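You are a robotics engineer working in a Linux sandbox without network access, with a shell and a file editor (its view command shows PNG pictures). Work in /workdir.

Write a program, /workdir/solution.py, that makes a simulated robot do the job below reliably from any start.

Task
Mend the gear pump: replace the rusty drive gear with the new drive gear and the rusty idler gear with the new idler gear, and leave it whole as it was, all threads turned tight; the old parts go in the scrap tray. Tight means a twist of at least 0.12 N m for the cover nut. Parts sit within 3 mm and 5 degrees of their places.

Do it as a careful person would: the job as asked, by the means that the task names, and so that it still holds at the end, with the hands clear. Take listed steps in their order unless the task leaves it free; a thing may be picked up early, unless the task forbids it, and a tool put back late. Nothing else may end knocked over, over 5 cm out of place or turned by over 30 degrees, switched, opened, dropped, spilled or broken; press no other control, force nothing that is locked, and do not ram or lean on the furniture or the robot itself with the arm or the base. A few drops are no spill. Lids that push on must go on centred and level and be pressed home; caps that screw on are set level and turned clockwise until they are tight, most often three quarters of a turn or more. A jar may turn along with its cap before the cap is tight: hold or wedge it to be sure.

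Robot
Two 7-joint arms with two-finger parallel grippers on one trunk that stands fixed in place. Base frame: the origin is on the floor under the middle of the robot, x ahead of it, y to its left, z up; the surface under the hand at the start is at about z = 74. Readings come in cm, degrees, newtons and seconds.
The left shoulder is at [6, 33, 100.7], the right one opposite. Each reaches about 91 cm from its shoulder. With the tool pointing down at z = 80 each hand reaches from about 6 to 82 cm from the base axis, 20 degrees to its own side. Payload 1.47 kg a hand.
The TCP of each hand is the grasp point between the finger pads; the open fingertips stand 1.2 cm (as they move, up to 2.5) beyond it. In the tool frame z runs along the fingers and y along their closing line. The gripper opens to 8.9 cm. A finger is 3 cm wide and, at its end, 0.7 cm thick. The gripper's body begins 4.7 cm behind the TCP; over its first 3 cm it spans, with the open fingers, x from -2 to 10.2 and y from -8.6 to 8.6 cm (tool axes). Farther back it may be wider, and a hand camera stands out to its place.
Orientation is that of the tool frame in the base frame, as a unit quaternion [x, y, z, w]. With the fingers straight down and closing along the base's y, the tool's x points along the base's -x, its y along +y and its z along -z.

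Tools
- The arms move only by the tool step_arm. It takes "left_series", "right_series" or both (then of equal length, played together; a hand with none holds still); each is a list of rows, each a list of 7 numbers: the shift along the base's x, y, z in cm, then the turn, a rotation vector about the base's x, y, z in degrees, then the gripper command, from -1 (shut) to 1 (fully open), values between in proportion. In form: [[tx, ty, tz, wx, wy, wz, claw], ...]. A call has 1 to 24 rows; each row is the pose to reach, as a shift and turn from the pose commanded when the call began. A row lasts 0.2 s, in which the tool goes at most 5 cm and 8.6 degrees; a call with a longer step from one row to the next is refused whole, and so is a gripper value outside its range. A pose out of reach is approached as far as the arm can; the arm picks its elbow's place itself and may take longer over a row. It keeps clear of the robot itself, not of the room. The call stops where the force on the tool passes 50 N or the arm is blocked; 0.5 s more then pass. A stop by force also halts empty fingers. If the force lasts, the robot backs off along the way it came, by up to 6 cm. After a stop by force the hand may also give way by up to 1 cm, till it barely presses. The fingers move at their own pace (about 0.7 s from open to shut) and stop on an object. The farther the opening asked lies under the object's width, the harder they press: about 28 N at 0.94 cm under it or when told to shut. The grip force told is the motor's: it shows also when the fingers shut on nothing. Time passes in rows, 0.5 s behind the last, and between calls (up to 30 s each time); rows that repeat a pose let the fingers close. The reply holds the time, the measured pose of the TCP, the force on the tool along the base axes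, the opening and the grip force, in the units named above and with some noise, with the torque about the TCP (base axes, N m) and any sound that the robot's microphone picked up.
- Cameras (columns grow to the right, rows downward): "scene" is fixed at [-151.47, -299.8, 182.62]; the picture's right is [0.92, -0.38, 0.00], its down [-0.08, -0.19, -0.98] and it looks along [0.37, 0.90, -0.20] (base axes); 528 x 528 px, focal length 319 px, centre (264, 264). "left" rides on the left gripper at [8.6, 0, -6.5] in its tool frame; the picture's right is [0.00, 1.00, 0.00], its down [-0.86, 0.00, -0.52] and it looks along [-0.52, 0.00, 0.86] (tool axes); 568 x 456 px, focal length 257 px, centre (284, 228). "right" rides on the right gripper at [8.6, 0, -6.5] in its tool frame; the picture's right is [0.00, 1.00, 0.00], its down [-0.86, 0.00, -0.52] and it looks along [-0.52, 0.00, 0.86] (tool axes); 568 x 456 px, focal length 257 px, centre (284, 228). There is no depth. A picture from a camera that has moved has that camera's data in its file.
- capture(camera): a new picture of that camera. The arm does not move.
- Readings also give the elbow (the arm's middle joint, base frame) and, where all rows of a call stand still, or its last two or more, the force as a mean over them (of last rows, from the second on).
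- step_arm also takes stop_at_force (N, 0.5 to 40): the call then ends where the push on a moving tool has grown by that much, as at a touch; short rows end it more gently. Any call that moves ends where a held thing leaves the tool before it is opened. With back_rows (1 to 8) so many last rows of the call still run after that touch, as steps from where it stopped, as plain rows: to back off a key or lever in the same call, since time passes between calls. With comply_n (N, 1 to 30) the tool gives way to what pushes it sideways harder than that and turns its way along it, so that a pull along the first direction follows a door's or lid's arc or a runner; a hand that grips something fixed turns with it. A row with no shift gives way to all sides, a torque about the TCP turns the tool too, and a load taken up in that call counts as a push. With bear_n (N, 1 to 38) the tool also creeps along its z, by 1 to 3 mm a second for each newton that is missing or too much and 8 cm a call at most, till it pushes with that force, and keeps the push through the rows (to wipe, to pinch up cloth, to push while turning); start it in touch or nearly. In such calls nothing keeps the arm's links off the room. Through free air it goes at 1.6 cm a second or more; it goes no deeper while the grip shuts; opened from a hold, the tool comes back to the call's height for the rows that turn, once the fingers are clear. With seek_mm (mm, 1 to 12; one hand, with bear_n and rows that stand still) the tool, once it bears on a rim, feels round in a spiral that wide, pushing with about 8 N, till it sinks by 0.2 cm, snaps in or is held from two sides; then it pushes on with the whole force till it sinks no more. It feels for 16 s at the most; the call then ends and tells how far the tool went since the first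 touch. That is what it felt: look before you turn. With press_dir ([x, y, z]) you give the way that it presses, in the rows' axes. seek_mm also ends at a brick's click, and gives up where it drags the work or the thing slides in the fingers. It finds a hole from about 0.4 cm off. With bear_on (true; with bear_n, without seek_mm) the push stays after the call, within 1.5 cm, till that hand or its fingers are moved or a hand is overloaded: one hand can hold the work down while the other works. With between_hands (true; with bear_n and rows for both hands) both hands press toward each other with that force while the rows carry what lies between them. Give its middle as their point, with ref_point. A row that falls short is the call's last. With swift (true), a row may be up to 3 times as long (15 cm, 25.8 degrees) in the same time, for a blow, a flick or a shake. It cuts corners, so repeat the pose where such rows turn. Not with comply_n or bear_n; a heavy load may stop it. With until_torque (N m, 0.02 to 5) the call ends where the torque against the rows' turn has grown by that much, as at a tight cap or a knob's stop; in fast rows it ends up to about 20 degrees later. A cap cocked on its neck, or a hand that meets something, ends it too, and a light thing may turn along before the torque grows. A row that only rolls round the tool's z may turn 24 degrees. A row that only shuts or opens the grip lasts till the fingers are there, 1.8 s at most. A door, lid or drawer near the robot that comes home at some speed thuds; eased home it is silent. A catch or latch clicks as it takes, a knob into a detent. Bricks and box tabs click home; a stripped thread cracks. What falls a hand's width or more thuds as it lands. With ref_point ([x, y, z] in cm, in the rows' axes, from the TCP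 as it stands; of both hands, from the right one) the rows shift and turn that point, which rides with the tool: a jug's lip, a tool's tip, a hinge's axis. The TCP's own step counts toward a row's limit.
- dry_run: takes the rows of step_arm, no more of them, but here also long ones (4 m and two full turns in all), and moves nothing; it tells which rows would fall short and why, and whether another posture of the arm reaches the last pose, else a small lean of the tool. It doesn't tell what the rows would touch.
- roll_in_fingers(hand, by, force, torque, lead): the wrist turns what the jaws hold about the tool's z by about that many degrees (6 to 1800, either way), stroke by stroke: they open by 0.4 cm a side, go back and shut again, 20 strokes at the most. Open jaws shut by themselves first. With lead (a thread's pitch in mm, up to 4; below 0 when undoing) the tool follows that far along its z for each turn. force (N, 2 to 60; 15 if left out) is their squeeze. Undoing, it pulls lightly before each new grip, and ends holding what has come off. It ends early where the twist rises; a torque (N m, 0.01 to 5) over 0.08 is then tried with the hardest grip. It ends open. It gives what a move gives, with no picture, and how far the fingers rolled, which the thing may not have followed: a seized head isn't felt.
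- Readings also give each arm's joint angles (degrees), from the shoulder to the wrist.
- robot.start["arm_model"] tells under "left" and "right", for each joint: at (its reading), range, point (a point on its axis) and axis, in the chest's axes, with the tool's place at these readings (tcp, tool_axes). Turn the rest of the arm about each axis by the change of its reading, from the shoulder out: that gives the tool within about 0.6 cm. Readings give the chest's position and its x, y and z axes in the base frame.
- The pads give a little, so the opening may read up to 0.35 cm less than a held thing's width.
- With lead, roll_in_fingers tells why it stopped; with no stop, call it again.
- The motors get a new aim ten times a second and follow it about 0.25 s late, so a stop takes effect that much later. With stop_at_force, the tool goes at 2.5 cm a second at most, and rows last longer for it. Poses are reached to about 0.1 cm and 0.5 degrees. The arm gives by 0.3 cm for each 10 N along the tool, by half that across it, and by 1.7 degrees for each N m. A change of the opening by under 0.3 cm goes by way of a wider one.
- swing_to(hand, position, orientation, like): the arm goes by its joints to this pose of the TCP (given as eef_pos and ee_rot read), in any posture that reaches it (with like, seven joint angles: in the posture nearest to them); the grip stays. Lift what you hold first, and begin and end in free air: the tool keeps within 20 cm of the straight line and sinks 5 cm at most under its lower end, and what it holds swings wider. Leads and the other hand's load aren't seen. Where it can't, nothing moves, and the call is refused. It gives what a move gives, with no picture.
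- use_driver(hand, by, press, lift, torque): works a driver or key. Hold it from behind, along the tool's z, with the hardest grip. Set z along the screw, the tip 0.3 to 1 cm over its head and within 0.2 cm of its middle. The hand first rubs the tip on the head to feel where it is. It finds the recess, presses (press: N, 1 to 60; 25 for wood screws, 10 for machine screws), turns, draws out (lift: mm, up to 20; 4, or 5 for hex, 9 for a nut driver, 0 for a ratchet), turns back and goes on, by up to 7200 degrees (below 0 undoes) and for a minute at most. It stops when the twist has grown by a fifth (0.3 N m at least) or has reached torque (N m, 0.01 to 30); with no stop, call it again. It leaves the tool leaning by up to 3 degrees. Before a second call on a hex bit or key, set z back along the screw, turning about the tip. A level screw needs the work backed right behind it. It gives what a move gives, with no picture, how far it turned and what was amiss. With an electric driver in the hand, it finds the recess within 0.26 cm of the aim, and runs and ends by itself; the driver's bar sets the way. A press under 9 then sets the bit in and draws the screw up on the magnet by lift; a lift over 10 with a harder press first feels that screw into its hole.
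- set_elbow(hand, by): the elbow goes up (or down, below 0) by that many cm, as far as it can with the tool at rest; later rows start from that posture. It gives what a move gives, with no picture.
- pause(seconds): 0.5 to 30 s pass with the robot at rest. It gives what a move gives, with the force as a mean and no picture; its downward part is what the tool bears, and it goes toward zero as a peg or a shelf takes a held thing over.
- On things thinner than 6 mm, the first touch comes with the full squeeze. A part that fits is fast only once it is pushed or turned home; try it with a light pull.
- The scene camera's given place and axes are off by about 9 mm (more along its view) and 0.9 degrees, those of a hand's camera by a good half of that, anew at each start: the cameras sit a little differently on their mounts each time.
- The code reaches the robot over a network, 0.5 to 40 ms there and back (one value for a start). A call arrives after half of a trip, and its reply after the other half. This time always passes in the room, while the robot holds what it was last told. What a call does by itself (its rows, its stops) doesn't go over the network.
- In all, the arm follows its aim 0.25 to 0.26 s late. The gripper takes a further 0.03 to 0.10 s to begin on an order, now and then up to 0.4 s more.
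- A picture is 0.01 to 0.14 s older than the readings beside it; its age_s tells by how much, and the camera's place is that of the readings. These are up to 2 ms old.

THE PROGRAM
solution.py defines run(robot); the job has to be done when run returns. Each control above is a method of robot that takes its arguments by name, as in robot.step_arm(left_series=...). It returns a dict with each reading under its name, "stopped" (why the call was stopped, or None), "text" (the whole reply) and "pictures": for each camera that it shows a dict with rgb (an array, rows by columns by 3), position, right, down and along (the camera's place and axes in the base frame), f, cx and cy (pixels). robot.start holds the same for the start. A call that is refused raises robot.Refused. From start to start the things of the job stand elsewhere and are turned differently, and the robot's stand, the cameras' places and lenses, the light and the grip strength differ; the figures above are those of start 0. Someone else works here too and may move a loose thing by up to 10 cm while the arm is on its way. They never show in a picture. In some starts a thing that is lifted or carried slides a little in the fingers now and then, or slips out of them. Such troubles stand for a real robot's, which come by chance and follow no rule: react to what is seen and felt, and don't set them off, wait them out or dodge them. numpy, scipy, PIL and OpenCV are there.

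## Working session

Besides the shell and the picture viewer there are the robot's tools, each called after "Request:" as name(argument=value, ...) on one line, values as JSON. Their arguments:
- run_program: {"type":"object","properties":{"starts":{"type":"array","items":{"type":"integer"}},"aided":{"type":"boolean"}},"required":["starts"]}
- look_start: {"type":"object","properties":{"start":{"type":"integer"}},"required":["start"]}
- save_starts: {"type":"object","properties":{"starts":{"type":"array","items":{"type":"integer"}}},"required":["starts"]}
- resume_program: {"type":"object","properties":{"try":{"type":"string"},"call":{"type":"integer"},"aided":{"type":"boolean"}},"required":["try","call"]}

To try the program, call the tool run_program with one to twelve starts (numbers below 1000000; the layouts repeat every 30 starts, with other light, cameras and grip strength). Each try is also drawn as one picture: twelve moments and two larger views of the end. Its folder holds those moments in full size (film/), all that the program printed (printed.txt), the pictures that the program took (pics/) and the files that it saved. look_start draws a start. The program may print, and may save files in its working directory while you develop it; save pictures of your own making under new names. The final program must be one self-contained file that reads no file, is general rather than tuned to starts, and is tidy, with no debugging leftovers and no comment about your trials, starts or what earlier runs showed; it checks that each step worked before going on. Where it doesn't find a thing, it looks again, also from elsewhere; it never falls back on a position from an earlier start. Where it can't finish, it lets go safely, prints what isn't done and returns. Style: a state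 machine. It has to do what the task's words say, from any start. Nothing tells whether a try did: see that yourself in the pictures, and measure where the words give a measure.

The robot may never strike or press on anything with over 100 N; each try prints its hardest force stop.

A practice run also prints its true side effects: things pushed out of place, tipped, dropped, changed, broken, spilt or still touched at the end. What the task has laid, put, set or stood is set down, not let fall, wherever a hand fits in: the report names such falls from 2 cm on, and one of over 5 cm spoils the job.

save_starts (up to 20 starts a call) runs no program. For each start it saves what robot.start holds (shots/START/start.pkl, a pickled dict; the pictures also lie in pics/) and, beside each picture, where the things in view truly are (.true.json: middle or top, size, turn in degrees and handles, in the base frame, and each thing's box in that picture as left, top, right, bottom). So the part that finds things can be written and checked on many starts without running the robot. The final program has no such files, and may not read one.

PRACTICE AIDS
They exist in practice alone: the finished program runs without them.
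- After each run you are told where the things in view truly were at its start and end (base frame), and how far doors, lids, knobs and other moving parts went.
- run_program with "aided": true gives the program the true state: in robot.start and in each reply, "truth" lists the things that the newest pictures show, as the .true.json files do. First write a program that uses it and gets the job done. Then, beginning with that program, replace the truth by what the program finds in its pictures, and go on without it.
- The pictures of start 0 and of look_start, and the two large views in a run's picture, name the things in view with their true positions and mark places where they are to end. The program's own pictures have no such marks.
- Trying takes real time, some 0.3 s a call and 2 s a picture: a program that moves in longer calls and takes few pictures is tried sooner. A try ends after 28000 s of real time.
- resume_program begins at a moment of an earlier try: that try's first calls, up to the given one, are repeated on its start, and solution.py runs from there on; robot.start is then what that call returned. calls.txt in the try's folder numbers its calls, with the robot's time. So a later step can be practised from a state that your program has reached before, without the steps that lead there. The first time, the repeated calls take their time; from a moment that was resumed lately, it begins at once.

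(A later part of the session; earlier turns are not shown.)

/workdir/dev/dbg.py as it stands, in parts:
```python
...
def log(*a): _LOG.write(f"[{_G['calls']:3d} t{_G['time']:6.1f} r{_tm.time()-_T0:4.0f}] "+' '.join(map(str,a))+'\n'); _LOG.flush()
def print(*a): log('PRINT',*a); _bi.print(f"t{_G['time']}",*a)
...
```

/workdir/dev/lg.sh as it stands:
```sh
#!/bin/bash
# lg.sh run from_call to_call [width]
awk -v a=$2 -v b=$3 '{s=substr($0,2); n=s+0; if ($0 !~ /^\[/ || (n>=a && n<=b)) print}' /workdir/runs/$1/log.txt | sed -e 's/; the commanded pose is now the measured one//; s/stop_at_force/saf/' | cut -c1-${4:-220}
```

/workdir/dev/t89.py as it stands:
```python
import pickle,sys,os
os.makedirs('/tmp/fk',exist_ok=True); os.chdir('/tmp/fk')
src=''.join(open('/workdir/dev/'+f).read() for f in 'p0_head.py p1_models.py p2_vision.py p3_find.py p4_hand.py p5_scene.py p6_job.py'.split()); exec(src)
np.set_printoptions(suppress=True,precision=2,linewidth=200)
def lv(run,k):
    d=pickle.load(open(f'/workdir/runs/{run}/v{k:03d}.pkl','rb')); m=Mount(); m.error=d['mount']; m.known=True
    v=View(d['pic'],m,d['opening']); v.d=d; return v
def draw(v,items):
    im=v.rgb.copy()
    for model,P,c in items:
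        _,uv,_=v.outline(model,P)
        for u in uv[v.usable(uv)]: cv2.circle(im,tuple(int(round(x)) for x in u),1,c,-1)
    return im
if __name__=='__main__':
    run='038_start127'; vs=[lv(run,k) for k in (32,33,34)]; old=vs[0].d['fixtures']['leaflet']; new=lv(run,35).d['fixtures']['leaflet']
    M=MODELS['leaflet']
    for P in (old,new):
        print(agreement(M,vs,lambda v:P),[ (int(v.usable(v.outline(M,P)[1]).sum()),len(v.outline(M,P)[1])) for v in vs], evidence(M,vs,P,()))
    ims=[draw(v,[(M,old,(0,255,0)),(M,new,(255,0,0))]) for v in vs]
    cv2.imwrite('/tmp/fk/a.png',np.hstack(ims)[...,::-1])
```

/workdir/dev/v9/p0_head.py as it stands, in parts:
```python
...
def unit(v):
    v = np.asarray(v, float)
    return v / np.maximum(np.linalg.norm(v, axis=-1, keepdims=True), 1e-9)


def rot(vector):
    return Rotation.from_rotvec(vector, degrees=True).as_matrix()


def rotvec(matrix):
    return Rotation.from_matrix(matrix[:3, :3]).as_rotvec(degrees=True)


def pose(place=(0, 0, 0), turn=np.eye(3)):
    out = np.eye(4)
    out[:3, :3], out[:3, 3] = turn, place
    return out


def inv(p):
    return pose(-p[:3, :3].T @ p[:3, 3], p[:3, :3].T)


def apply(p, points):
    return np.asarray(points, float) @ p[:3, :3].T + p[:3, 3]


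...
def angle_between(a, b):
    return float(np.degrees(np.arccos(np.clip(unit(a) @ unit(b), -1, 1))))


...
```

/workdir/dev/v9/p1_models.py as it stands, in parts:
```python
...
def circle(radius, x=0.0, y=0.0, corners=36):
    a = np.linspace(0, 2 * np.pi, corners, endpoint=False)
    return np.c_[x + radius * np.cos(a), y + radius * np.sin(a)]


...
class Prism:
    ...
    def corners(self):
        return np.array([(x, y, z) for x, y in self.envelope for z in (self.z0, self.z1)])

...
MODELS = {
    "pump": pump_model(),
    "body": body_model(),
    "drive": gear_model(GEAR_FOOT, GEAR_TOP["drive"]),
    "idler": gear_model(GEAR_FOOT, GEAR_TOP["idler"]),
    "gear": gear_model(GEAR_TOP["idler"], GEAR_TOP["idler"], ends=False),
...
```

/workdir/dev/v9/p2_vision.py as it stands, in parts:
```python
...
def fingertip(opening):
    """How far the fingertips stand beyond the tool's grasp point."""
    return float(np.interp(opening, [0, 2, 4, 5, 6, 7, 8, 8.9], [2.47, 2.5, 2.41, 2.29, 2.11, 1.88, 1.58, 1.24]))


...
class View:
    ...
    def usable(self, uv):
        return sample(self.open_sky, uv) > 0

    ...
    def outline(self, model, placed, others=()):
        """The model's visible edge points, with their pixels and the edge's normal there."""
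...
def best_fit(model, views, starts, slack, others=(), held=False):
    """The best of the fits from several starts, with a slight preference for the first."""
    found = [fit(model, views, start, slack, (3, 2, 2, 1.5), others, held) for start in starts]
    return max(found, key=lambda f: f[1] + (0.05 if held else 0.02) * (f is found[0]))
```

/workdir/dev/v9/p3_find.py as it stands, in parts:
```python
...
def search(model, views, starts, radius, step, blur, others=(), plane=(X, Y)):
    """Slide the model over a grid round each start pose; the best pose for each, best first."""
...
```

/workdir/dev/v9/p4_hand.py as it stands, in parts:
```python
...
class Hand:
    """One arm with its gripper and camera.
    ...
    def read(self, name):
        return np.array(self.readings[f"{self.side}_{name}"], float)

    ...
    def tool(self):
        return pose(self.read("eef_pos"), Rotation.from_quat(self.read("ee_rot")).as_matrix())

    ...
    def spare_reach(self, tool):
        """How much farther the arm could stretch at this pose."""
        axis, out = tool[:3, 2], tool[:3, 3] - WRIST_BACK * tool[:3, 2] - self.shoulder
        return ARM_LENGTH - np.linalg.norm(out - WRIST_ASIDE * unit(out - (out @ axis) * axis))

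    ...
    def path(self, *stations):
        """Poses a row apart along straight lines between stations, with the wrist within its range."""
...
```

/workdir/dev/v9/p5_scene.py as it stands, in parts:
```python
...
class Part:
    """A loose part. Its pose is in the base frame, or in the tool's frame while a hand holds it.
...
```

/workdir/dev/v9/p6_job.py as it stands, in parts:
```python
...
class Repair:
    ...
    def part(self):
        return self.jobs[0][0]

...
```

View /tmp/fk/a.png

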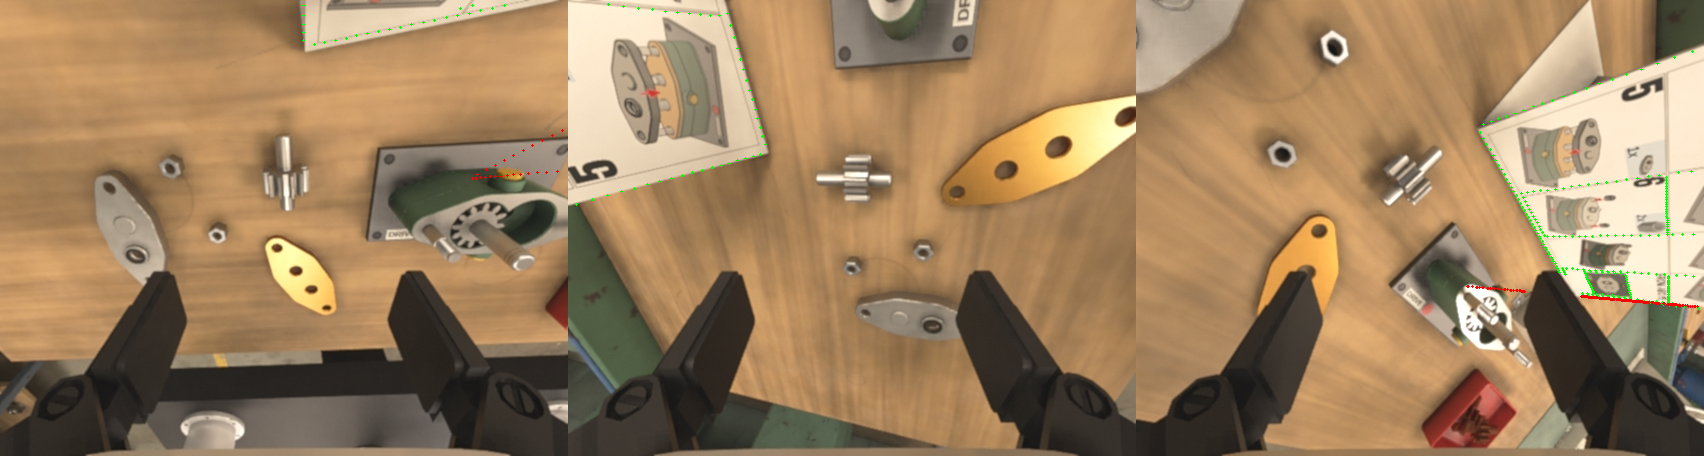

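```bash
cd /workdir/dev; ./lg.sh 038_start127 200 328 250 | grep -v dry | cut -c1-250 | head -170
```

```text
[200 t 399.1 r 508]   LOOK 26 left aim-tool [ 0.03  0.22 -0.3   0.02  0.07 -0.06]
[200 t 399.1 r 508]   TRAY moved False [ 43.74 -27.24  74.05] [ 0.   0.  -3.2] TRUE 
[200 t 399.1 r 508] STATE pick_up new drive gear rss 368
[202 t 402.7 r 511]    step_ l n11  [61.3  13.16 87.68] F [-0.1, 0.7, 0.7] T [-0.01, -0.04, 0.01] op 8.89 0.0 j [17, 27, 3, 95, -2, 57, 29] 
[202 t 402.7 r 511]   GRIP left width 1.4 mounts True lean in part 0 twist,lean 28.0 0.0 gaps 0.53
[204 t 403.7 r 513]   LOOK 27 left aim-tool [-0.12  0.04 -0.22  0.    0.    0.11]
[204 t 403.7 r 513]   REFIT new drive gear  score 0.52 change [ 0.01 -0.01 -0.  ] [ 0. -0. -0.] mid [61.18 13.15 78.81] y7.9 t0.0 TRUE  0.1s
[205 t 405.2 r 514]    step_ l n1  [61.39 13.07 86.69] F [0.3, 0.7, 0.1] T [0.0, 0.0, 0.02] op 2.86 0.0 j [17, 28, 3, 96, -2, 56, 29] 
[206 t 407.7 r 516]    step_ l n10 {'saf': 6} [61.18 13.19 82.09] F [0.3, -0.3, 0.2] T [-0.04, -0.03, -0.05] op 2.86 0.0 j [17, 32, 3, 98, -2, 50, 29] 
[207 t 408.9 r 517]    step_ l n2  [61.18 13.17 82.09] F [0.06, 0.13, 0.06] T [0.01, 0.01, 0.03] op 1.39 25.2 j [17, 32, 3, 98, -2, 50, 29] 
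[208 t 409.8 r 518]    step_ l n2 {'saf': 15} [61.05 13.2  83.07] F [0.8, 0.6, -2.3] T [-0.01, -0.05, 0.02] op 1.39 24.4 j [17, 31, 3, 98, -2, 51, 29] 
[208 t 409.8 r 518] STATE mount new drive gear rss 368
[210 t 411.9 r 520]    step_ l n7  [55.97  0.56 95.32] F [0.1, -0.6, -2.4] T [0.01, -0.04, 0.01] op 1.39 24.7 j [26, 25, 8, 86, -4, 69, 35] 
[212 t 413.0 r 522]   LOOK 28 left aim-tool [ 0.05 -0.19  0.21 -0.11  0.11  0.23]
[212 t 413.0 r 522]   REFIT new drive gear held score 0.43 change [-0.02 -0.05 -0.01] [ 0.  -1.   0.5] mid [55.92  0.63 91.99] y-0.8 t0.8 TRUE  0.0s
[212 t 413.0 r 522]   PLACE [56.01  0.39 79.59] tilt 0 twist,lean 33.0 0.0 cam 0.0
[213 t 417.1 r 527]    step_ l n17 {'saf': 5} [55.96  0.44 87.51] F [-0.2, 0.2, -2.1] T [-0.01, 0.02, 0.03] op 1.39 24.8 j [27, 29, 8, 93, -5, 58, 36] 
[214 t 420.8 r 532]    step_ l n16 {'saf': 4} [55.98  0.36 83.68] F [1.1, -0.4, -1.4] T [-0.07, -0.05, -0.01] op 1.39 25.1 j [27, 32, 8, 95, -5, 53, 36] stopped in row 16 (left hand): FORCE; lies on the row's line, as far along as the tool got
[215 t 422.0 r 533]    step_ l n2  [55.89  0.39 83.69] F [0.09, 0.03, -0.32] T [-0.05, 0.01, -0.02] op 2.93 0.1 j [27, 32, 8, 95, -5, 53, 36] 
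[216 t 422.9 r 534]    step_ l n2  [55.88  0.38 90.39] F [0.0, -0.7, -0.8] T [0.03, 0.0, -0.02] op 2.93 0.0 j [27, 27, 8, 91, -4, 62, 36] 
[218 t 424.0 r 535]   LOOK 29 left aim-tool [ 0.09  0.02 -0.39 -0.11  0.23  0.23]
[218 t 424.0 r 536]   REFIT new drive gear seated score 0.54 change [ 0.    0.01 -0.  ] [-0.1 -0.  -1. ] mid [56.01  0.39 80.44] y-1.1 t0.1 TRUE  0.5s
[218 t 424.0 r 536] STATE pick_up new idler gear rss 368
[220 t 427.0 r 538]    step_ l n8  [ 54.03 -23.9   82.84] F [-0.5, 0.1, -0.7] T [0.01, 0.01, -0.02] op 8.88 0.1 j [42, 58, 11, 57, -1, 54, 54] 
[220 t 427.0 r 538]   GRIP left width 4.0 mounts False lean in part 90 twist,lean 56.0 15.0 gaps 0.29
[222 t 428.1 r 540]   LOOK 30 left aim-tool [ 0.35 -0.18 -0.08 -0.25 -0.14  0.22]
[222 t 428.1 r 541]   REFIT new idler gear  score 0.37 change [ 0.03  0.02 -0.  ] [ 0.   0.  -0.6] mid [ 54.63 -24.36  76.15] y-110.8 t90.1 TRUE  0.1s
[223 t 429.1 r 542]    step_ l n1  [ 54.06 -23.94  81.92] F [-0.8, -0.8, -1.2] T [-0.03, 0.04, -0.05] op 5.49 0.1 j [42, 58, 11, 57, -1, 53, 53] 
[224 t 431.7 r 543]    step_ l n10 {'saf': 6} [ 54.26 -24.13  77.36] F [0.9, -0.3, 0.5] T [0.02, -0.01, 0.03] op 5.49 0.0 j [42, 63, 11, 56, -1, 50, 52] 
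[225 t 433.0 r 545]    step_ l n2  [ 54.26 -24.13  77.37] F [-0.11, 0.04, 0.0] T [0.0, 0.02, -0.01] op 4.03 24.9 j [42, 63, 11, 56, -1, 50, 52] 
[226 t 433.9 r 546]    step_ l n2 {'saf': 15} [ 54.34 -24.03  78.34] F [0.1, 0.9, -1.3] T [-0.02, 0.03, -0.01] op 4.03 25.1 j [42, 62, 11, 56, -1, 50, 52] 
[226 t 433.9 r 546] STATE set_aside new idler gear rss 368
[228 t 437.6 r 550]    step_ l n13  [58.94 15.54 90.66] F [-0.8, 0.6, -2.2] T [-0.01, 0.0, 0.0] op 4.03 24.7 j [14, 20, 4, 101, -2, 59, 19] 
[230 t 438.6 r 551]   LOOK 31 left aim-tool [ 0.21  0.01  0.2  -0.   -0.03 -0.  ]
[230 t 438.6 r 552]   REFIT new idler gear held score 0.47 change [-0.03 -0.04  0.07] [-0.   0.5 -0.2] mid [59.24 15.54 89.31] y-92.0 t90.6 TRUE  0.1s
[230 t 438.6 r 552]   PLACE [59.   15.5  76.09] tilt 90 twist,lean 18.0 0.0 cam -0.0
[231 t 444.1 r 557]    step_ l n24 {'saf': 5} [59.2  15.62 78.89] F [-0.9, 0.0, -0.5] T [-0.02, 0.0, 0.0] op 4.03 25.1 j [15, 30, 4, 107, -3, 43, 20] 
[232 t 446.2 r 559]    step_ l n16 {'saf': 3} [59.23 15.5  77.37] F [0.9, -0.2, 0.1] T [-0.01, 0.01, 0.0] op 4.03 24.7 j [15, 32, 4, 107, -3, 41, 20] stopped in row 7 (left hand): FORCE; lies on the row's line, as far along as the tool got
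[233 t 447.4 r 561]    step_ l n2  [59.23 15.5  77.37] F [0.13, 0.16, -0.14] T [0.0, -0.02, 0.01] op 5.49 0.0 j [15, 32, 4, 107, -3, 41, 20] 
[234 t 448.3 r 561]    step_ l n2  [59.21 15.6  84.44] F [0.2, 0.4, -0.7] T [-0.02, -0.01, 0.0] op 5.43 0.1 j [14, 25, 4, 105, -2, 50, 20] 
[234 t 448.3 r 561] STATE hunt new idler gear rss 368
[236 t 449.3 r 562]    step_ l n2  [59.27 15.56 91.37] F [-0.6, -0.4, -0.9] T [-0.03, 0.01, -0.03] op 8.84 0.1 j [14, 20, 5, 100, -2, 60, 16] 
[238 t 450.4 r 564]   LOOK 32 left aim-tool [-0.23 -0.07 -0.32  0.    0.11 -0.16]
[240 t 452.4 r 566]    step_ l n7  [55.94 16.58 90.71] F [-0.6, -0.1, -0.3] T [0.0, 0.01, -0.03] op 8.9 0.0 j [3, 6, 16, 126, -2, 34, -73] 
[242 t 453.4 r 567]   LOOK 33 left aim-tool [-0.08 -0.04 -0.1   0.   -0.32  0.03]
[244 t 456.1 r 569]    step_ l n10  [52.92 17.29 89.46] F [-0.7, -1.0, -0.2] T [0.01, 0.01, -0.01] op 8.9 0.1 j [6, -2, 13, 146, 1, 6, 75] 
[246 t 457.2 r 571]   LOOK 34 left aim-tool [-0.01  0.26 -0.1  -0.11 -0.06 -0.11]
[246 t 457.2 r 574]   FIND_GEAR idler [59.11 15.55 76.1 ] axis [-1.   -0.   -0.02] 0.30 TRUE  2.4s
[246 t 457.2 r 574]   COLOUR_FITS rusty idler gear False 0.1s
[246 t 457.2 r 574]   COLOUR_FITS new idler gear True 0.1s
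[246 t 457.2 r 574]   EXAMINE [59.07 15.5  74.09] 4.0 True [('new idler gear', 'loose')]
[246 t 457.2 r 574] STATE pick_up new idler gear rss 368
[248 t 463.7 r 579]    step_ l n8  [55.21 15.63 82.84] F [0.7, -0.2, -0.4] T [0.01, 0.06, 0.01] op 8.88 0.1 j [-103, -33, 123, 148, -13, -33, 52] 
[249 t 464.8 r 580]    set_e l n0 {'by': 15} [55.15 15.69 82.81] F [-0.3, 0.6, 0.5] T [-0.02, 0.0, 0.0] op 8.88 0.0 j [-115, -26, 140, 149, 5, -32, 31] 
[249 t 464.8 r 580]   GRIP left width 1.4 mounts True lean in part 45 twist,lean 22.0 47.0 gaps 0.37
[251 t 465.9 r 581]   LOOK 35 left aim-tool [ 0.01  0.02 -0.12 -0.12  0.19 -0.1 ]
[251 t 465.9 r 582]   REFIT new idler gear  score 0.37 change [-0.1  -0.06 -0.  ] [-10.   -0.1   0.8] mid [59.51 15.5  76.12] y118.8 t91.3 TRUE  0.1s
[252 t 467.1 r 583]    step_ l n2  [55.07 15.67 81.84] F [0.6, 0.8, -0.6] T [0.04, 0.01, -0.04] op 2.93 0.0 j [-129, -27, 148, 149, -7, -42, 44] 
[253 t 469.7 r 584]    step_ l n10 {'saf': 6} [55.07 15.77 77.31] F [0.0, -0.4, 1.4] T [-0.02, 0.0, 0.02] op 2.93 0.0 j [-131, -38, 150, 146, -6, -49, 47] 
[254 t 470.8 r 586]    step_ l n2  [55.07 15.77 77.32] F [-0.07, -0.04, -0.03] T [0.03, 0.0, -0.03] op 1.41 24.7 j [-131, -38, 150, 146, -6, -49, 47] 
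[256 t 471.8 r 588]    step_ l n2 {'saf': 15} [55.01 15.8  78.1 ] F [1.2, -0.5, -1.7] T [-0.05, 0.1, 0.01] op 1.41 24.4 j [-130, -36, 149, 147, -7, -47, 47] 
[256 t 471.8 r 588] STATE mount new idler gear rss 368
[258 t 477.7 r 594]    step_ l n23  [54.79 -3.8  95.42] F [-0.8, -0.4, -1.4] T [0.01, 0.01, 0.03] op 1.41 24.9 j [10, 34, 54, 96, -74, 81, -64] 
[259 t 478.8 r 595]    set_e l n0 {'by': 15} [54.83 -3.83 95.42] F [0.2, -0.6, -2.0] T [-0.04, 0.04, -0.01] op 1.41 24.9 j [22, 28, 37, 96, -66, 74, -66] 
[261 t 479.8 r 597]   LOOK 36 left aim-tool [ 0.01 -0.09 -0.15 -0.19  0.27 -0.15]
[261 t 479.8 r 597]   REFIT new idler gear held score 0.28 change [-0.   -0.04  0.  ] [2.1 0.3 0.4] mid [56.03 -3.07 91.07] y-165.7 t1.2 TRUE  0.0s
[261 t 479.8 r 597]   PLACE [56.   -3.21 79.59] tilt 0 twist,lean -112.0 45.0 cam -0.7
[262 t 483.9 r 601]    step_ l n17 {'saf': 5} [54.88 -3.97 87.14] F [0.0, 0.2, -2.0] T [-0.02, 0.04, 0.01] op 1.41 24.1 j [24, 36, 34, 98, -72, 70, -58] 
[263 t 485.6 r 603]    step_ l n15 {'saf': 4} [54.91 -3.97 86.31] F [0.7, 0.0, 0.0] T [-0.04, 0.03, 0.03] op 1.41 25.3 j [24, 36, 33, 98, -72, 70, -57] stopped in row 6 (left hand): FORCE; lies on the row's line, as far along as the tool got
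[264 t 502.7 r 622]    step_ l n2 {'bear_n': 8, 'seek_mm': 4, 'press_dir': [0, 0, -1]} [54.89 -4.4  86.14] F [-0.73, -0.32, 5.82] T [0.1, -0.13, 0.02] op 1.41 25.2 j [26, 37, 32, 97, -72, 70, -57] 
[264 t 502.7 r 622]    TEXT time: 502.7 | left_eef_pos: [54.89, -4.4, 86.14] | left_ee_rot: [-0.254, 0.887, 0.103, 0.371] | left_contact_force: [0.1, 0.7, 5.3] | left_mean force: [-0.73, -0.32, 5.82] | left_wrist_torque: [0.1, -0.13, 0.02] | left_ope
[265 t 503.7 r 623]    step_ l n12 {'saf': 4} [54.81 -4.37 86.11] F [-0.7, -0.7, -1.5] T [-0.03, 0.02, 0.0] op 1.41 24.6 j [26, 37, 32, 97, -72, 70, -57] stopped in row 2 (left hand): FORCE; lies on the row's line, as far along as the tool got
[266 t 520.9 r 643]    step_ l n2 {'bear_n': 8, 'seek_mm': 4, 'press_dir': [0, 0, -1]} [55.1  -4.29 85.99] F [-1.82, -0.49, 5.91] T [0.08, 0.07, 0.02] op 1.41 24.8 j [28, 39, 30, 93, -69, 73, -56] 
[266 t 520.9 r 643]    TEXT time: 520.9 | left_eef_pos: [55.1, -4.29, 85.99] | left_ee_rot: [-0.284, 0.879, 0.119, 0.365] | left_contact_force: [-3.2, 0.8, 5.4] | left_mean force: [-1.82, -0.49, 5.91] | left_wrist_torque: [0.08, 0.07, 0.02] | left_op
[267 t 522.0 r 645]    step_ l n11 {'saf': 4} [55.11 -4.3  86.  ] F [-2.0, 0.4, 1.3] T [0.08, 0.14, 0.05] op 1.41 24.6 j [28, 39, 30, 93, -69, 73, -56] stopped in row 3 (left hand): FORCE; lies on the row's line, as far along as the tool got
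[268 t 539.1 r 664]    step_ l n2 {'bear_n': 8, 'seek_mm': 4, 'press_dir': [0, 0, -1]} [54.98 -4.24 85.98] F [-2.86, -1.51, 6.07] T [0.13, -0.01, 0.05] op 1.41 25.5 j [29, 38, 29, 94, -69, 72, -56] 
[268 t 539.1 r 664]    TEXT time: 539.1 | left_eef_pos: [54.98, -4.24, 85.98] | left_ee_rot: [-0.281, 0.88, 0.115, 0.366] | left_contact_force: [-2.5, 0.9, 6.8] | left_mean force: [-2.86, -1.51, 6.07] | left_wrist_torque: [0.13, -0.01, 0.05] | left_o
[269 t 540.2 r 666]    step_ l n11 {'saf': 4} [54.95 -4.24 85.98] F [-0.3, -1.4, 0.4] T [-0.04, 0.01, 0.0] op 1.41 24.9 j [29, 38, 29, 94, -69, 72, -56] stopped in row 3 (left hand): FORCE; lies on the row's line, as far along as the tool got
[270 t 556.1 r 684]    step_ l n2 {'bear_n': 8, 'seek_mm': 4, 'press_dir': [0, 0, -1]} [54.03 -4.2  85.77] F [-2.07, -1.31, 5.89] T [-0.15, -0.2, -0.12] op 1.35 24.3 j [30, 37, 28, 95, -68, 72, -54] 
[270 t 556.1 r 684]    TEXT time: 556.1 | left_eef_pos: [54.03, -4.2, 85.77] | left_ee_rot: [-0.294, 0.875, 0.114, 0.366] | left_contact_force: [0.3, -3.8, 6.0] | left_mean force: [-2.07, -1.31, 5.89] | left_wrist_torque: [-0.15, -0.2, -0.12] | left_
[271 t 557.2 r 686]    step_ l n11 {'saf': 4} [54.01 -4.23 85.76] F [-1.6, -0.4, 0.9] T [-0.04, -0.02, 0.01] op 1.35 24.8 j [30, 37, 28, 95, -68, 72, -54] stopped in row 3 (left hand): FORCE; lies on the row's line, as far along as the tool got
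[272 t 574.4 r 706]    step_ l n2 {'bear_n': 8, 'seek_mm': 4, 'press_dir': [0, 0, -1]} [54.17 -4.52 85.55] F [-2.5, -2.37, 5.95] T [0.13, -0.01, 0.07] op 1.38 24.6 j [30, 37, 27, 97, -69, 70, -55] 
[272 t 574.4 r 706]    TEXT time: 574.4 | left_eef_pos: [54.17, -4.52, 85.55] | left_ee_rot: [-0.273, 0.881, 0.107, 0.371] | left_contact_force: [-2.3, 0.3, 5.2] | left_mean force: [-2.5, -2.37, 5.95] | left_wrist_torque: [0.13, -0.01, 0.07] | left_o
[272 t 574.4 r 706] PRINT In mount: the new idler gear does not go home
[272 t 574.4 r 706] STATE recover new idler gear rss 368
[273 t 577.8 r 711]    step_ l n14 {'saf': 15} [54.32 -4.49 92.35] F [0.4, 0.3, -2.0] T [-0.03, 0.05, 0.0] op 1.38 24.8 j [29, 30, 29, 95, -64, 73, -62] 
[273 t 577.8 r 711] STATE mount new idler gear rss 368
[275 t 578.9 r 712]    step_ l n2  [54.89 -3.76 95.35] F [0.4, -1.0, -2.3] T [-0.01, 0.05, 0.02] op 1.38 25.1 j [27, 27, 30, 96, -62, 71, -68] 
[277 t 580.0 r 714]   LOOK 37 left aim-tool [-0.03 -0.15 -0.01  0.37 -0.37 -0.11]
[277 t 580.0 r 714]   REFIT new idler gear held score 0.27 change [-0.9  -0.03  0.1 ] [ -1.8 -15.1  -2.4] mid [56.75 -2.58 91.49] y-161.3 t14.7 TRUE  0.0s
[277 t 580.0 r 714]   PLACE [56.   -3.21 79.59] tilt 0 twist,lean -112.0 45.0 cam -0.7
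[278 t 584.3 r 720]    step_ l n17 {'saf': 5} [54.98 -3.93 87.51] F [-0.6, 0.5, -1.4] T [-0.03, 0.05, 0.0] op 1.38 24.6 j [28, 33, 27, 98, -68, 67, -60] stopped in row 17 (left hand): FORCE; lies on the row's line, as far along as the tool got
[278 t 584.3 r 720] PRINT In mount: the new idler gear does not go home
[278 t 584.3 r 720] STATE recover new idler gear rss 368
[279 t 587.7 r 724]    step_ l n14 {'saf': 15} [54.94 -3.93 94.57] F [0.4, 0.7, -2.9] T [-0.03, 0.0, 0.0] op 1.38 25.1 j [28, 27, 29, 96, -63, 71, -67] 
[279 t 587.7 r 724] STATE set_aside new idler gear rss 368
[281 t 593.9 r 732]    step_ l n24  [59.79 18.35 95.42] F [0.3, 0.1, -1.4] T [0.06, -0.02, -0.01] op 1.38 25.0 j [-9, 35, 13, 78, 31, 91, 56] 
[283 t 595.0 r 734]   LOOK 38 left aim-tool [-0.1  -0.1  -0.03 -0.36  0.05  0.17]
[283 t 595.0 r 734]   REFIT new idler gear held score 0.29 change [-1.21  0.01  0.35] [  0.4 -21.3   0.9] mid [58.46 16.   91.54] y42.9 t21.0 TRUE  0.1s
[283 t 595.0 r 734]   PLACE [59.   17.   77.89] tilt 0 twist,lean 75.0 45.0 cam -0.7
[284 t 600.5 r 741]    step_ l n24 {'saf': 5} [59.7  18.14 83.25] F [0.6, -0.5, -1.2] T [0.06, -0.02, -0.01] op 1.38 24.7 j [-9, 43, 13, 84, 30, 78, 49] 
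[285 t 603.2 r 743]    step_ l n16 {'saf': 3} [59.78 18.2  81.1 ] F [0.8, 0.0, -0.1] T [-0.02, 0.0, 0.01] op 1.38 25.1 j [-9, 46, 13, 84, 30, 77, 48] stopped in row 11 (left hand): FORCE; lies on the row's line, as far along as the tool got
[286 t 604.4 r 744]    step_ l n2  [59.7  18.24 81.1 ] F [-0.18, -0.23, 0.06] T [0.02, 0.03, 0.04] op 2.94 0.0 j [-9, 45, 13, 85, 30, 76, 48] 
[287 t 605.3 r 745]    step_ l n2  [59.76 18.42 88.16] F [0.5, 0.0, -0.6] T [0.0, 0.01, 0.0] op 2.94 0.1 j [-10, 39, 13, 83, 30, 83, 52] 
[287 t 605.3 r 745] STATE hunt new idler gear rss 368
[289 t 607.8 r 748]    step_ l n9  [56.05 18.14 90.64] F [-0.2, -0.3, 0.9] T [-0.04, -0.04, 0.0] op 8.89 0.1 j [4, 5, 13, 126, -3, 34, 47] 
[291 t 608.8 r 750]   LOOK 39 left aim-tool [-0.18 -0.11  0.02 -0.32 -0.1  -0.1 ]
[293 t 612.0 r 752]    step_ l n9  [59.19 16.92 91.25] F [0.5, -0.4, 0.4] T [-0.01, -0.02, 0.0] op 8.89 0.2 j [-6, 21, 25, 102, -10, 60, -99] 
[295 t 613.1 r 754]   LOOK 40 left aim-tool [-0.09  0.14 -0.17  0.36  0.07  0.13]
[297 t 615.1 r 755]    step_ l n7  [52.82 18.88 89.37] F [-0.2, -0.1, -0.7] T [-0.01, 0.04, -0.02] op 8.89 0.0 j [-11, -3, 29, 147, 9, 6, -142] 
[299 t 616.2 r 757]   LOOK 41 left aim-tool [ 0.06  0.08  0.01  0.24 -0.06  0.2 ]
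[299 t 616.2 r 760]   FIND_GEAR idler [59.14 18.37 76.1 ] axis [0.22 0.98 0.02] 0.36 TRUE  2.8s
[299 t 616.2 r 760]   COLOUR_FITS rusty idler gear False 0.2s
[299 t 616.2 r 760]   COLOUR_FITS new idler gear True 0.1s
[299 t 616.2 r 760]   EXAMINE [59.1  17.06 74.09] 4.0 True [('new idler gear', 'loose')]
[299 t 616.2 r 760] STATE pick_up new idler gear rss 368
[301 t 622.8 r 765]    step_ l n13  [59.74 22.3  82.88] F [0.2, 0.3, 0.0] T [0.02, 0.03, -0.02] op 8.89 0.0 j [-18, 33, 16, 104, 41, 60, -134] 
[301 t 622.8 r 765]   GRIP left width 1.4 mounts True lean in part 45 twist,lean -94.0 44.0 gaps 0.39
[303 t 623.8 r 766]   LOOK 42 left aim-tool [ 0.17 -0.1   0.1   0.22  0.06 -0.07]
[303 t 623.8 r 767]   REFIT new idler gear  score 0.43 change [-0.02  0.01  0.  ] [-0.  -0.   0.6] mid [59.02 17.89 76.09] y165.5 t88.8 TRUE  0.1s
[304 t 625.3 r 768]    step_ l n1  [59.65 22.35 81.8 ] F [-0.6, 0.6, -0.1] T [-0.01, -0.02, -0.01] op 2.86 0.0 j [-18, 34, 16, 104, 41, 59, -135] 
[305 t 627.8 r 769]    step_ l n10 {'saf': 6} [59.85 22.18 77.36] F [1.2, -0.7, 0.3] T [0.0, -0.01, -0.03] op 2.86 0.2 j [-17, 40, 16, 103, 42, 56, -138] 
[306 t 628.9 r 770]    step_ l n2  [59.74 22.19 77.37] F [0.03, 0.03, 0.13] T [0.0, 0.01, -0.05] op 1.39 25.0 j [-17, 39, 16, 104, 42, 55, -138] 
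[308 t 632.3 r 775]    step_ l n13 {'saf': 8} [59.2  18.96 81.96] F [0.4, 0.9, -2.1] T [0.01, 0.05, 0.05] op 1.39 24.8 j [31, 26, -11, 110, -21, 45, -70] 
[309 t 633.2 r 776]    step_ l n2 {'saf': 15} [59.   18.92 82.94] F [-0.4, 0.0, -1.7] T [0.02, -0.01, -0.02] op 1.39 24.9 j [31, 25, -11, 110, -21, 46, -70] 
[309 t 633.2 r 776] STATE mount new idler gear rss 368
[311 t 637.0 r 780]    step_ l n12  [54.77 -3.49 95.5 ] F [0.2, 0.7, -2.0] T [0.01, 0.03, 0.0] op 1.39 24.5 j [51, 16, -4, 109, -56, 47, -80] 
[313 t 638.0 r 782]   LOOK 43 left aim-tool [ 0.06 -0.06 -0.17  0.29 -0.28  0.23]
[313 t 638.0 r 782]   REFIT new idler gear held score 0.47 change [ 0.01 -0.03  0.01] [3.1 0.4 2.9] mid [55.95 -3.14 91.1 ] y41.4 t0.7 TRUE  0.0s
[313 t 638.0 r 782]   PLACE [56.   -3.21 79.59] tilt 0 twist,lean -127.0 45.0 cam -0.7
[314 t 642.1 r 787]    step_ l n17 {'saf': 5} [54.96 -3.57 87.15] F [0.4, 0.0, -2.1] T [-0.02, 0.05, 0.04] op 1.39 25.1 j [51, 24, -5, 110, -64, 41, -69] 
[315 t 644.4 r 790]    step_ l n15 {'saf': 4} [54.87 -3.59 85.2 ] F [-0.2, 0.1, -2.2] T [-0.04, 0.04, -0.01] op 1.39 24.6 j [51, 27, -6, 110, -65, 40, -66] stopped in row 9 (left hand): FORCE; lies on the row's line, as far along as the tool got
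[316 t 662.5 r 814]    step_ l n2 {'bear_n': 8, 'seek_mm': 4, 'press_dir': [0, 0, -1]} [54.74 -3.58 83.37] F [-0.41, -1.09, 5.19] T [0.01, -0.12, -0.02] op 1.39 24.8 j [52, 29, -6, 110, -69, 40, -59] 
[316 t 662.5 r 814]    TEXT time: 662.5 | left_eef_pos: [54.74, -3.58, 83.37] | left_ee_rot: [-0.144, 0.909, 0.046, 0.388] | left_contact_force: [1.6, -2.1, 5.4] | left_mean force: [-0.41, -1.09, 5.19] | left_wrist_torque: [0.01, -0.12, -0.02] | left
[317 t 664.7 r 816]    step_ l n2  [54.74 -3.57 83.37] F [0.28, -0.09, -0.27] T [0.02, 0.03, 0.04] op 2.91 0.1 j [52, 29, -6, 110, -69, 40, -59] 
[318 t 666.4 r 817]    step_ l n2  [54.29 -3.49 89.94] F [-0.6, 0.1, 0.0] T [-0.03, 0.03, -0.05] op 2.91 0.0 j [51, 21, -4, 111, -63, 44, -68] 
[320 t 667.4 r 819]   LOOK 44 left aim-tool [-0.01 -0.01  0.02  0.    0.    0.  ]
[320 t 667.4 r 819]   REFIT new idler gear seated score 0.55 change [-0.    0.01 -0.02] [ 0.  -0.  -5.8] mid [56.   -3.21 79.07] y40.1 t0.0 TRUE  0.4s
[320 t 667.4 r 819] STATE pick_up wear plate rss 368
[322 t 670.5 r 822]    step_ l n10  [45.62 14.26 81.72] F [0.5, 0.7, -0.7] T [0.02, 0.0, 0.0] op 8.9 0.1 j [28, 8, -3, 134, 1, 38, -125] 
[322 t 670.5 r 822]   GRIP left width 5.6 mounts True lean in part 0 twist,lean -124.0 0.0 gaps 0.5
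[324 t 671.5 r 823]   LOOK 45 left aim-tool [ 0.02 -0.24  0.2  -0.14 -0.2  -0.03]
[324 t 671.5 r 823]   REFIT wear plate  score 0.47 change [ 0.05  0.04 -0.01] [-0.   0.   0.3] mid [45.63 14.01 74.48] y120.4 t0.2 TRUE  0.1s
[325 t 672.5 r 824]    step_ l n1  [45.76 14.17 80.76] F [-0.7, 0.7, 0.5] T [-0.04, -0.03, 0.02] op 7.05 0.2 j [28, 10, -3, 134, 1, 36, -125] 
[326 t 675.0 r 826]    step_ l n10 {'saf': 6} [45.94 14.1  76.16] F [0.1, -0.6, 0.4] T [0.01, -0.01, -0.02] op 7.05 0.1 j [28, 17, -2, 134, 2, 29, -126] 
[327 t 676.4 r 828]    step_ l n2  [45.91 14.11 76.19] F [-0.15, 0.63, 0.51] T [-0.14, 0.12, -0.09] op 5.61 24.5 j [28, 17, -2, 134, 2, 29, -126] 
[328 t 677.3 r 830]    step_ l n2 {'saf': 15} [45.81 14.04 77.23] F [-0.7, 0.4, -4.0] T [0.01, -0.04, 0.03] op 5.61 25.0 j [28, 15, -2, 135, 1, 31, -125] 
[328 t 677.3 r 830] STATE mount wear plate rss 368
[328 t 677.3 r 830] PRINT In mount: no hand has a clear way there
[328 t 677.3 r 830] STATE recover wear plate rss 368
```

```bash
cd /workdir/dev; cat > t90.py <<'E'
exec(open('/workdir/dev/t89.py').read().split("if __name__")[0])
run='038_start127'; ims=[]
for k in (36,37,38,43):
    v=lv(run,k); P=[p for n,kd,w,p in v.d['parts'] if w=='hand'][0]
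    im=cv2.resize(v.rgb,None,fx=4,fy=4,interpolation=cv2.INTER_CUBIC)
    _,uv,_=v.outline(MODELS['idler'],v.tool@P); c=(uv.mean(0)*4).astype(int)
    raw=im.copy()
    for u in uv[v.usable(uv)]: cv2.circle(im,tuple(int(round((x+.5)*4-.5)) for x in u),1,(0,255,0),-1)
    ims.append(np.vstack([cv2.getRectSubPix(i,(440,440),tuple(map(float,c))) for i in (raw,im)]))
cv2.imwrite('/tmp/fk/a.png',np.hstack(ims)[...,::-1])
E
python3 t90.py
```

```text
(no output)
```

View /tmp/fk/a.png

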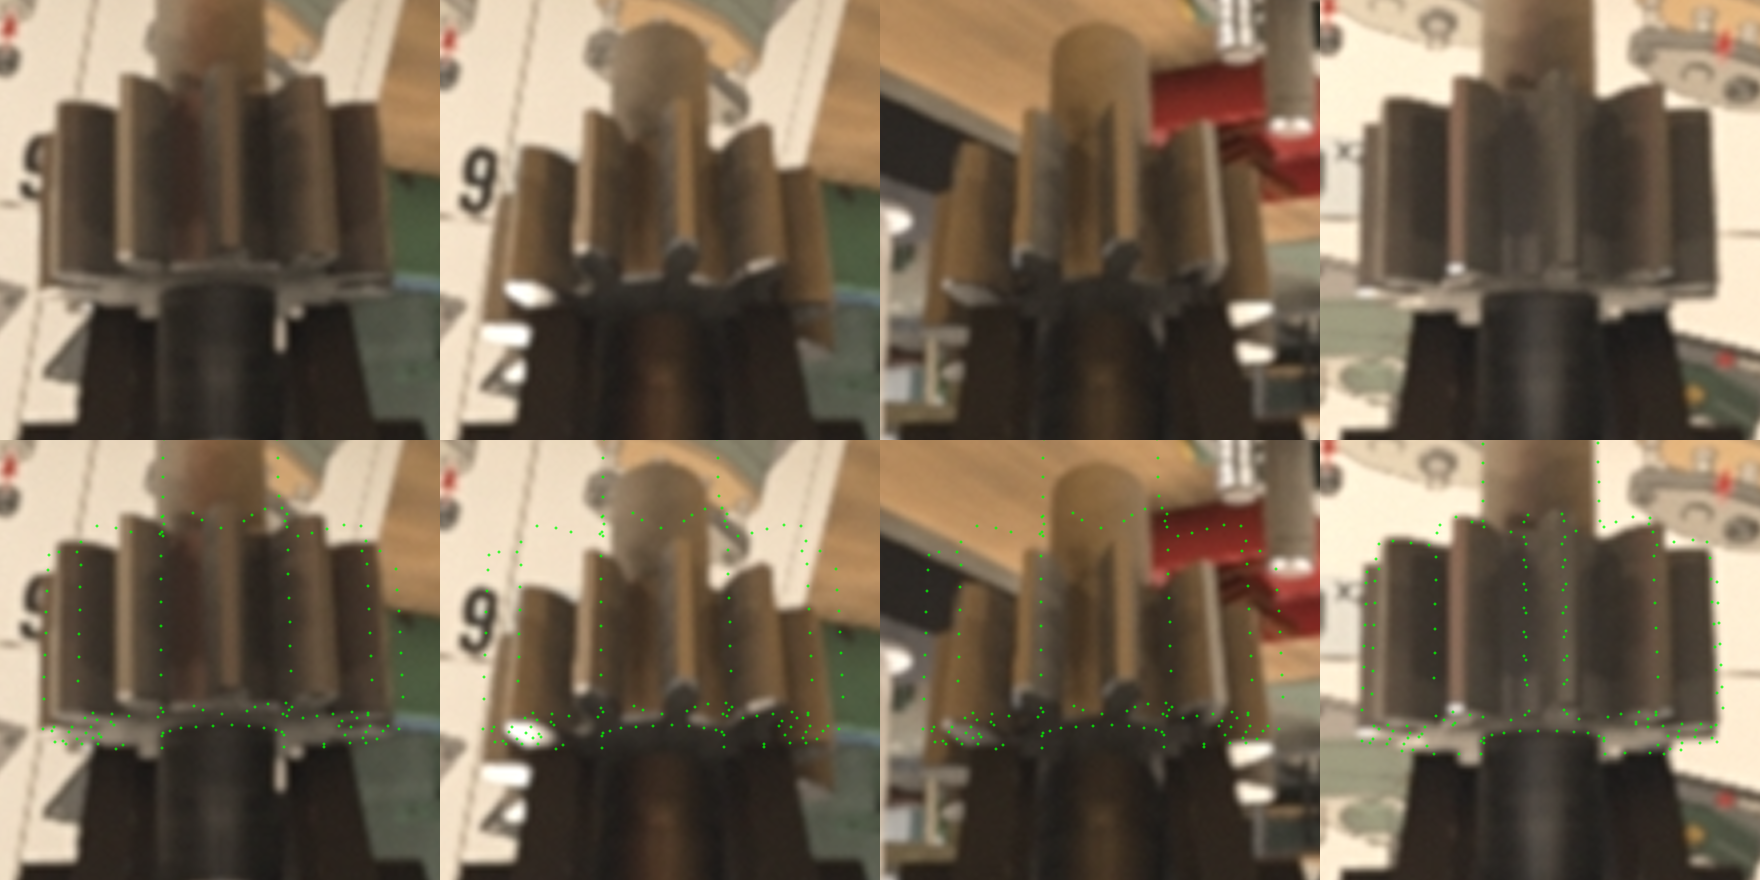

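```bash
cd /workdir/dev; cat > t91.py <<'E'
exec(open('/workdir/dev/t89.py').read().split("if __name__")[0])
import glob,re,time
def check(view,part,width,new):
    pinch=pose(Z*(fingertip(width)-(0.8 if width<2 else 1.2))); closing=view.tool[:3,1]; level=unit(np.cross(closing,Z))
    spins=part.spins(part.pose) if new else [part.pose]
    pitched=[view.tool@pinch@pose(turn=rot(Y*a))@inv(pinch)@p for a in range(-28,29,7) for p in spins]
    rough=search(part.model,[view],pitched,1.5,0.12,1.5,plane=(np.cross(closing,level),0.1*level))
    spin=0.5+6*np.abs(part.pose[:3,2])
    starts=[part.pose]+[inv(view.tool)@p for p in rough[:5 if new else 3]]
    place,score=best_fit(part.model,[view],starts,(0.1,0.05,0.1,spin[0],3.0,spin[2]),held=True)
    ends=[Z*z for z in (part.model.corners[:,2].min(),0)]
    d=np.linalg.norm(apply(place,ends)-apply(part.pose,ends),axis=1).max()
    return score,d,rotvec(inv(part.pose)@place)[2]
for run in sorted(glob.glob('/workdir/runs/038_*')+glob.glob('/workdir/runs/032_*')+glob.glob('/workdir/runs/028_*')+glob.glob('/workdir/runs/026_*')):
    L=open(run+'/log.txt').read().split('\n')
    for i,l in enumerate(L):
        m=re.search(r'REFIT (\w+) (\w+) gear held',l)
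        if not m: continue
        k=int(re.search(r'LOOK (\d+)',L[i-1]).group(1)); v=lv(os.path.basename(run),k)
        P=[p for n,kd,w,p in v.d['parts'] if w=='hand'][0]; part=Part('x',m.group(2),np.eye(4)); part.pose=P
        w=1.4 if v.opening<2 else 4.0
        a=check(v,part,w,0); t=time.time(); b=check(v,part,w,1); t=time.time()-t
        flag=abs(a[1]-b[1])>0.1 or abs(a[2]-b[2])>3
        print(os.path.basename(run),k,m.group(1),m.group(2),w,'lean %.0f'%angle_between(P[:3,2],-Z),np.array(a),np.array(b),'%.1fs'%t,'<<<' if flag else '',flush=True)
E
python3 t91.py > /tmp/fk/t91.txt; wc -l /tmp/fk/t91.txt; grep '<<<' /tmp/fk/t91.txt; echo; awk '{print}' /tmp/fk/t91.txt | grep -v '<<<' | grep -E '\[ ?0\.[0-3]' | head -40
```

```text
109 /tmp/fk/t91.txt
026_start100 36 new idler 1.4 lean 0 [ 0.27  0.02 -0.87] [0.32 0.21 2.2 ] 0.3s <<<
028_start108 31 new idler 4.0 lean 120 [0.56 0.92 0.1 ] [ 0.58  0.74 -0.31] 0.3s <<<
038_start127 36 new idler 1.4 lean 45 [ 0.28  0.13 -1.79] [ 0.37  0.8  15.73] 0.2s <<<
038_start127 37 new idler 1.4 lean 45 [0.23 2.56 0.07] [0.46 2.52 8.86] 0.2s <<<
038_start127 38 new idler 1.4 lean 45 [ 0.28  2.59 -1.25] [0.41 2.33 9.19] 0.3s <<<

026_start100 33 new drive 1.4 lean 0 [ 0.38  0.09 -1.41] [ 0.38  0.09 -1.41] 0.2s 
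026_start102 26 rusty idler 1.4 lean 0 [0.35 0.05 0.2 ] [0.35 0.05 0.2 ] 0.3s 
026_start104 36 new idler 1.4 lean 0 [0.39 0.07 0.05] [0.39 0.07 0.05] 0.3s 
026_start106 23 rusty drive 1.4 lean 0 [ 0.39  0.03 -0.17] [ 0.39  0.03 -0.17] 0.3s 
026_start106 28 new drive 1.4 lean 0 [0.38 0.11 0.29] [0.38 0.11 0.29] 0.3s 
026_start106 31 new idler 1.4 lean 0 [0.33 0.11 0.08] [0.33 0.11 0.08] 0.3s 
032_start119 35 new idler 1.4 lean 0 [ 0.34  0.07 -0.22] [ 0.34  0.07 -0.22] 0.3s 
032_start122 23 rusty drive 1.4 lean 0 [0.37 0.08 0.11] [0.37 0.08 0.11] 0.3s 
038_start124 32 new idler 1.4 lean 0 [ 0.39  0.05 -0.04] [ 0.39  0.05 -0.04] 0.3s 
038_start126 23 rusty drive 1.4 lean 0 [0.38 0.06 0.6 ] [0.38 0.06 0.6 ] 0.3s 
```

```bash
cd /workdir/runs; for k in nut plate cover gear; do echo $k $(grep -h "REFIT.*$k held" 0[23]*_*/log.txt | sed -E 's/.*score ([0-9.]+).*/\1/' | sort -n | awk '{a[NR]=$1} END{print NR,a[1],a[int(NR*.03)+1],a[int(NR*.1)+1],a[int(NR*.5)]}'); done
echo; echo "flips (|j3|>80):"; for d in 02[6-9]_* 03*_*; do [ -f $d/log.txt ] && awk -v d=$d '/ j \[/{match($0,/j \[[^]]*\]/); s=substr($0,RSTART+3,RLENGTH-4); split(s,j,","); if ((j[3]>80||j[3]<-80) && !f){print d, substr($0,1,70), s; f=1} else if (j[3]<=80&&j[3]>=-80) f=0}' $d/log.txt; done | cut -c1-170 | head -40
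cd /workdir/dev; cat > t92.py <<'E'
exec(open('/workdir/dev/t89.py').read().split("if __name__")[0])
import glob,zlib,base64
rows=[]
for f in glob.glob('/workdir/runs/03[28]_*/s*.b64'):
    r=pickle.loads(zlib.decompress(base64.b64decode(open(f).read())))['readings']
    h=Hand(None,'left',r); rows.append((h.spare_reach(h.tool),r['left_joint angles'][3]))
rows=np.array(sorted(rows))
for s in range(0,42,2):
    k=(rows[:,0]>=s)&(rows[:,0]<s+2)
    if k.any(): print(s,k.sum(),rows[k,1].min(),rows[k,1].max())
E
python3 t92.py
```

```text
nut 135 0.44 0.47 0.49 0.59
plate 67 0.48 0.52 0.54 0.61
cover 84 0.37 0.39 0.43 0.55
gear 145 0.27 0.33 0.39 0.46

flips (|j3|>80):
026_start100 [138 t 286.8 r 368]    step_ l n24 {'stop_at_force': 5} [48.46 33.47 7 118, -23, -120, 137, -34, 36, 84
028_start108 [136 t 277.7 r 403]    step_ l n11  [46.86 34.7  90.33] F [1.0, -0.9,  114, 15, -119, 135, 16, 53, 75
032_start118 [134 t 267.1 r 424]    step_ l n2  [49.45  5.66 90.56] F [0.06, -0.09, 100, 48, -86, 109, 51, 74, 104
032_start118 [1167 t1840.8 r3093]    step_ l n18  [ 46.98 -23.38  85.63] F [-0.5, 0 -67, -72, 111, 94, 30, 28, 58
032_start120 [887 t1471.4 r2296]    step_ r n10  [ 52.09 -14.15  89.62] F [0.3, 0.0 102, -9, -84, 143, -36, 10, -47
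032_start120 [954 t1610.3 r2533]    step_ l n9  [ 41.96  47.93 104.98] F [-0.4, -0. 108, 24, -140, 121, 16, 79, -14
038_start124 [ 79 t 101.1 r 152]    step_ l n14  [50.99 19.34 85.88] F [2.33, 0.86, 92, 46, -85, 122, 52, 65, 113
038_start124 [ 81 t 110.0 r 165]    step_ l n17  [50.99 19.34 86.05] F [1.85, 0.81, 92, 46, -85, 122, 52, 65, 114
038_start124 [ 83 t 119.1 r 177]    step_ l n17  [50.99 19.31 86.2 ] F [1.86, 0.24, 92, 45, -85, 122, 52, 65, 114
038_start124 [ 85 t 128.4 r 188]    step_ l n17  [51.02 19.29 86.38] F [1.32, 0.17, 92, 45, -85, 122, 51, 65, 114
038_start124 [ 87 t 137.3 r 199]    step_ l n17  [50.98 19.33 86.45] F [1.52, 0.74, 92, 44, -85, 122, 50, 64, 115
038_start124 [ 89 t 146.2 r 209]    step_ l n17  [51.02 19.3  86.62] F [6.74, -0.34 92, 43, -85, 122, 49, 64, 115
038_start124 [ 91 t 155.5 r 220]    step_ l n17  [50.93 19.39 86.76] F [2.28, 3.29, 92, 42, -85, 122, 48, 63, 116
038_start124 [ 93 t 164.4 r 231]    step_ l n17  [50.92 19.24 87.2 ] F [0.03, 1.2,  92, 40, -85, 122, 47, 63, 117
038_start125 [ 94 t 167.5 r 242]    step_ l n9  [49.98 39.62 90.38] F [-0.6, -1.2,  81, -8, -88, 128, -10, 53, 89
038_start125 [296 t 516.9 r 661]    step_ l n4  [50.96 19.22 92.29] F [0.6, 0.3, -0 95, 19, -83, 120, 21, 59, 121
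038_start127 [248 t 463.7 r 579]    step_ l n8  [55.21 15.63 82.84] F [0.7, -0.2, - -103, -33, 123, 148, -13, -33, 52
038_start130 [135 t 277.1 r 367]    step_ l n11  [49.9  31.86 90.56] F [0.2, -0.6,  99, 9, -99, 129, 12, 53, 52
0 3 36.4 46.3
2 13 52.0 63.3
4 5 65.1 72.5
6 14 68.9 80.6
8 21 80.4 87.4
10 35 87.6 94.2
12 56 91.3 99.4
14 52 96.1 105.0
16 80 99.8 110.9
18 69 107.6 116.0
20 111 111.2 120.9
22 82 110.4 125.3
24 41 120.8 130.0
26 33 118.7 134.0
28 35 121.1 138.5
30 15 131.3 142.7
32 21 131.2 146.8
34 4 132.4 147.8
36 2 151.1 151.5
```

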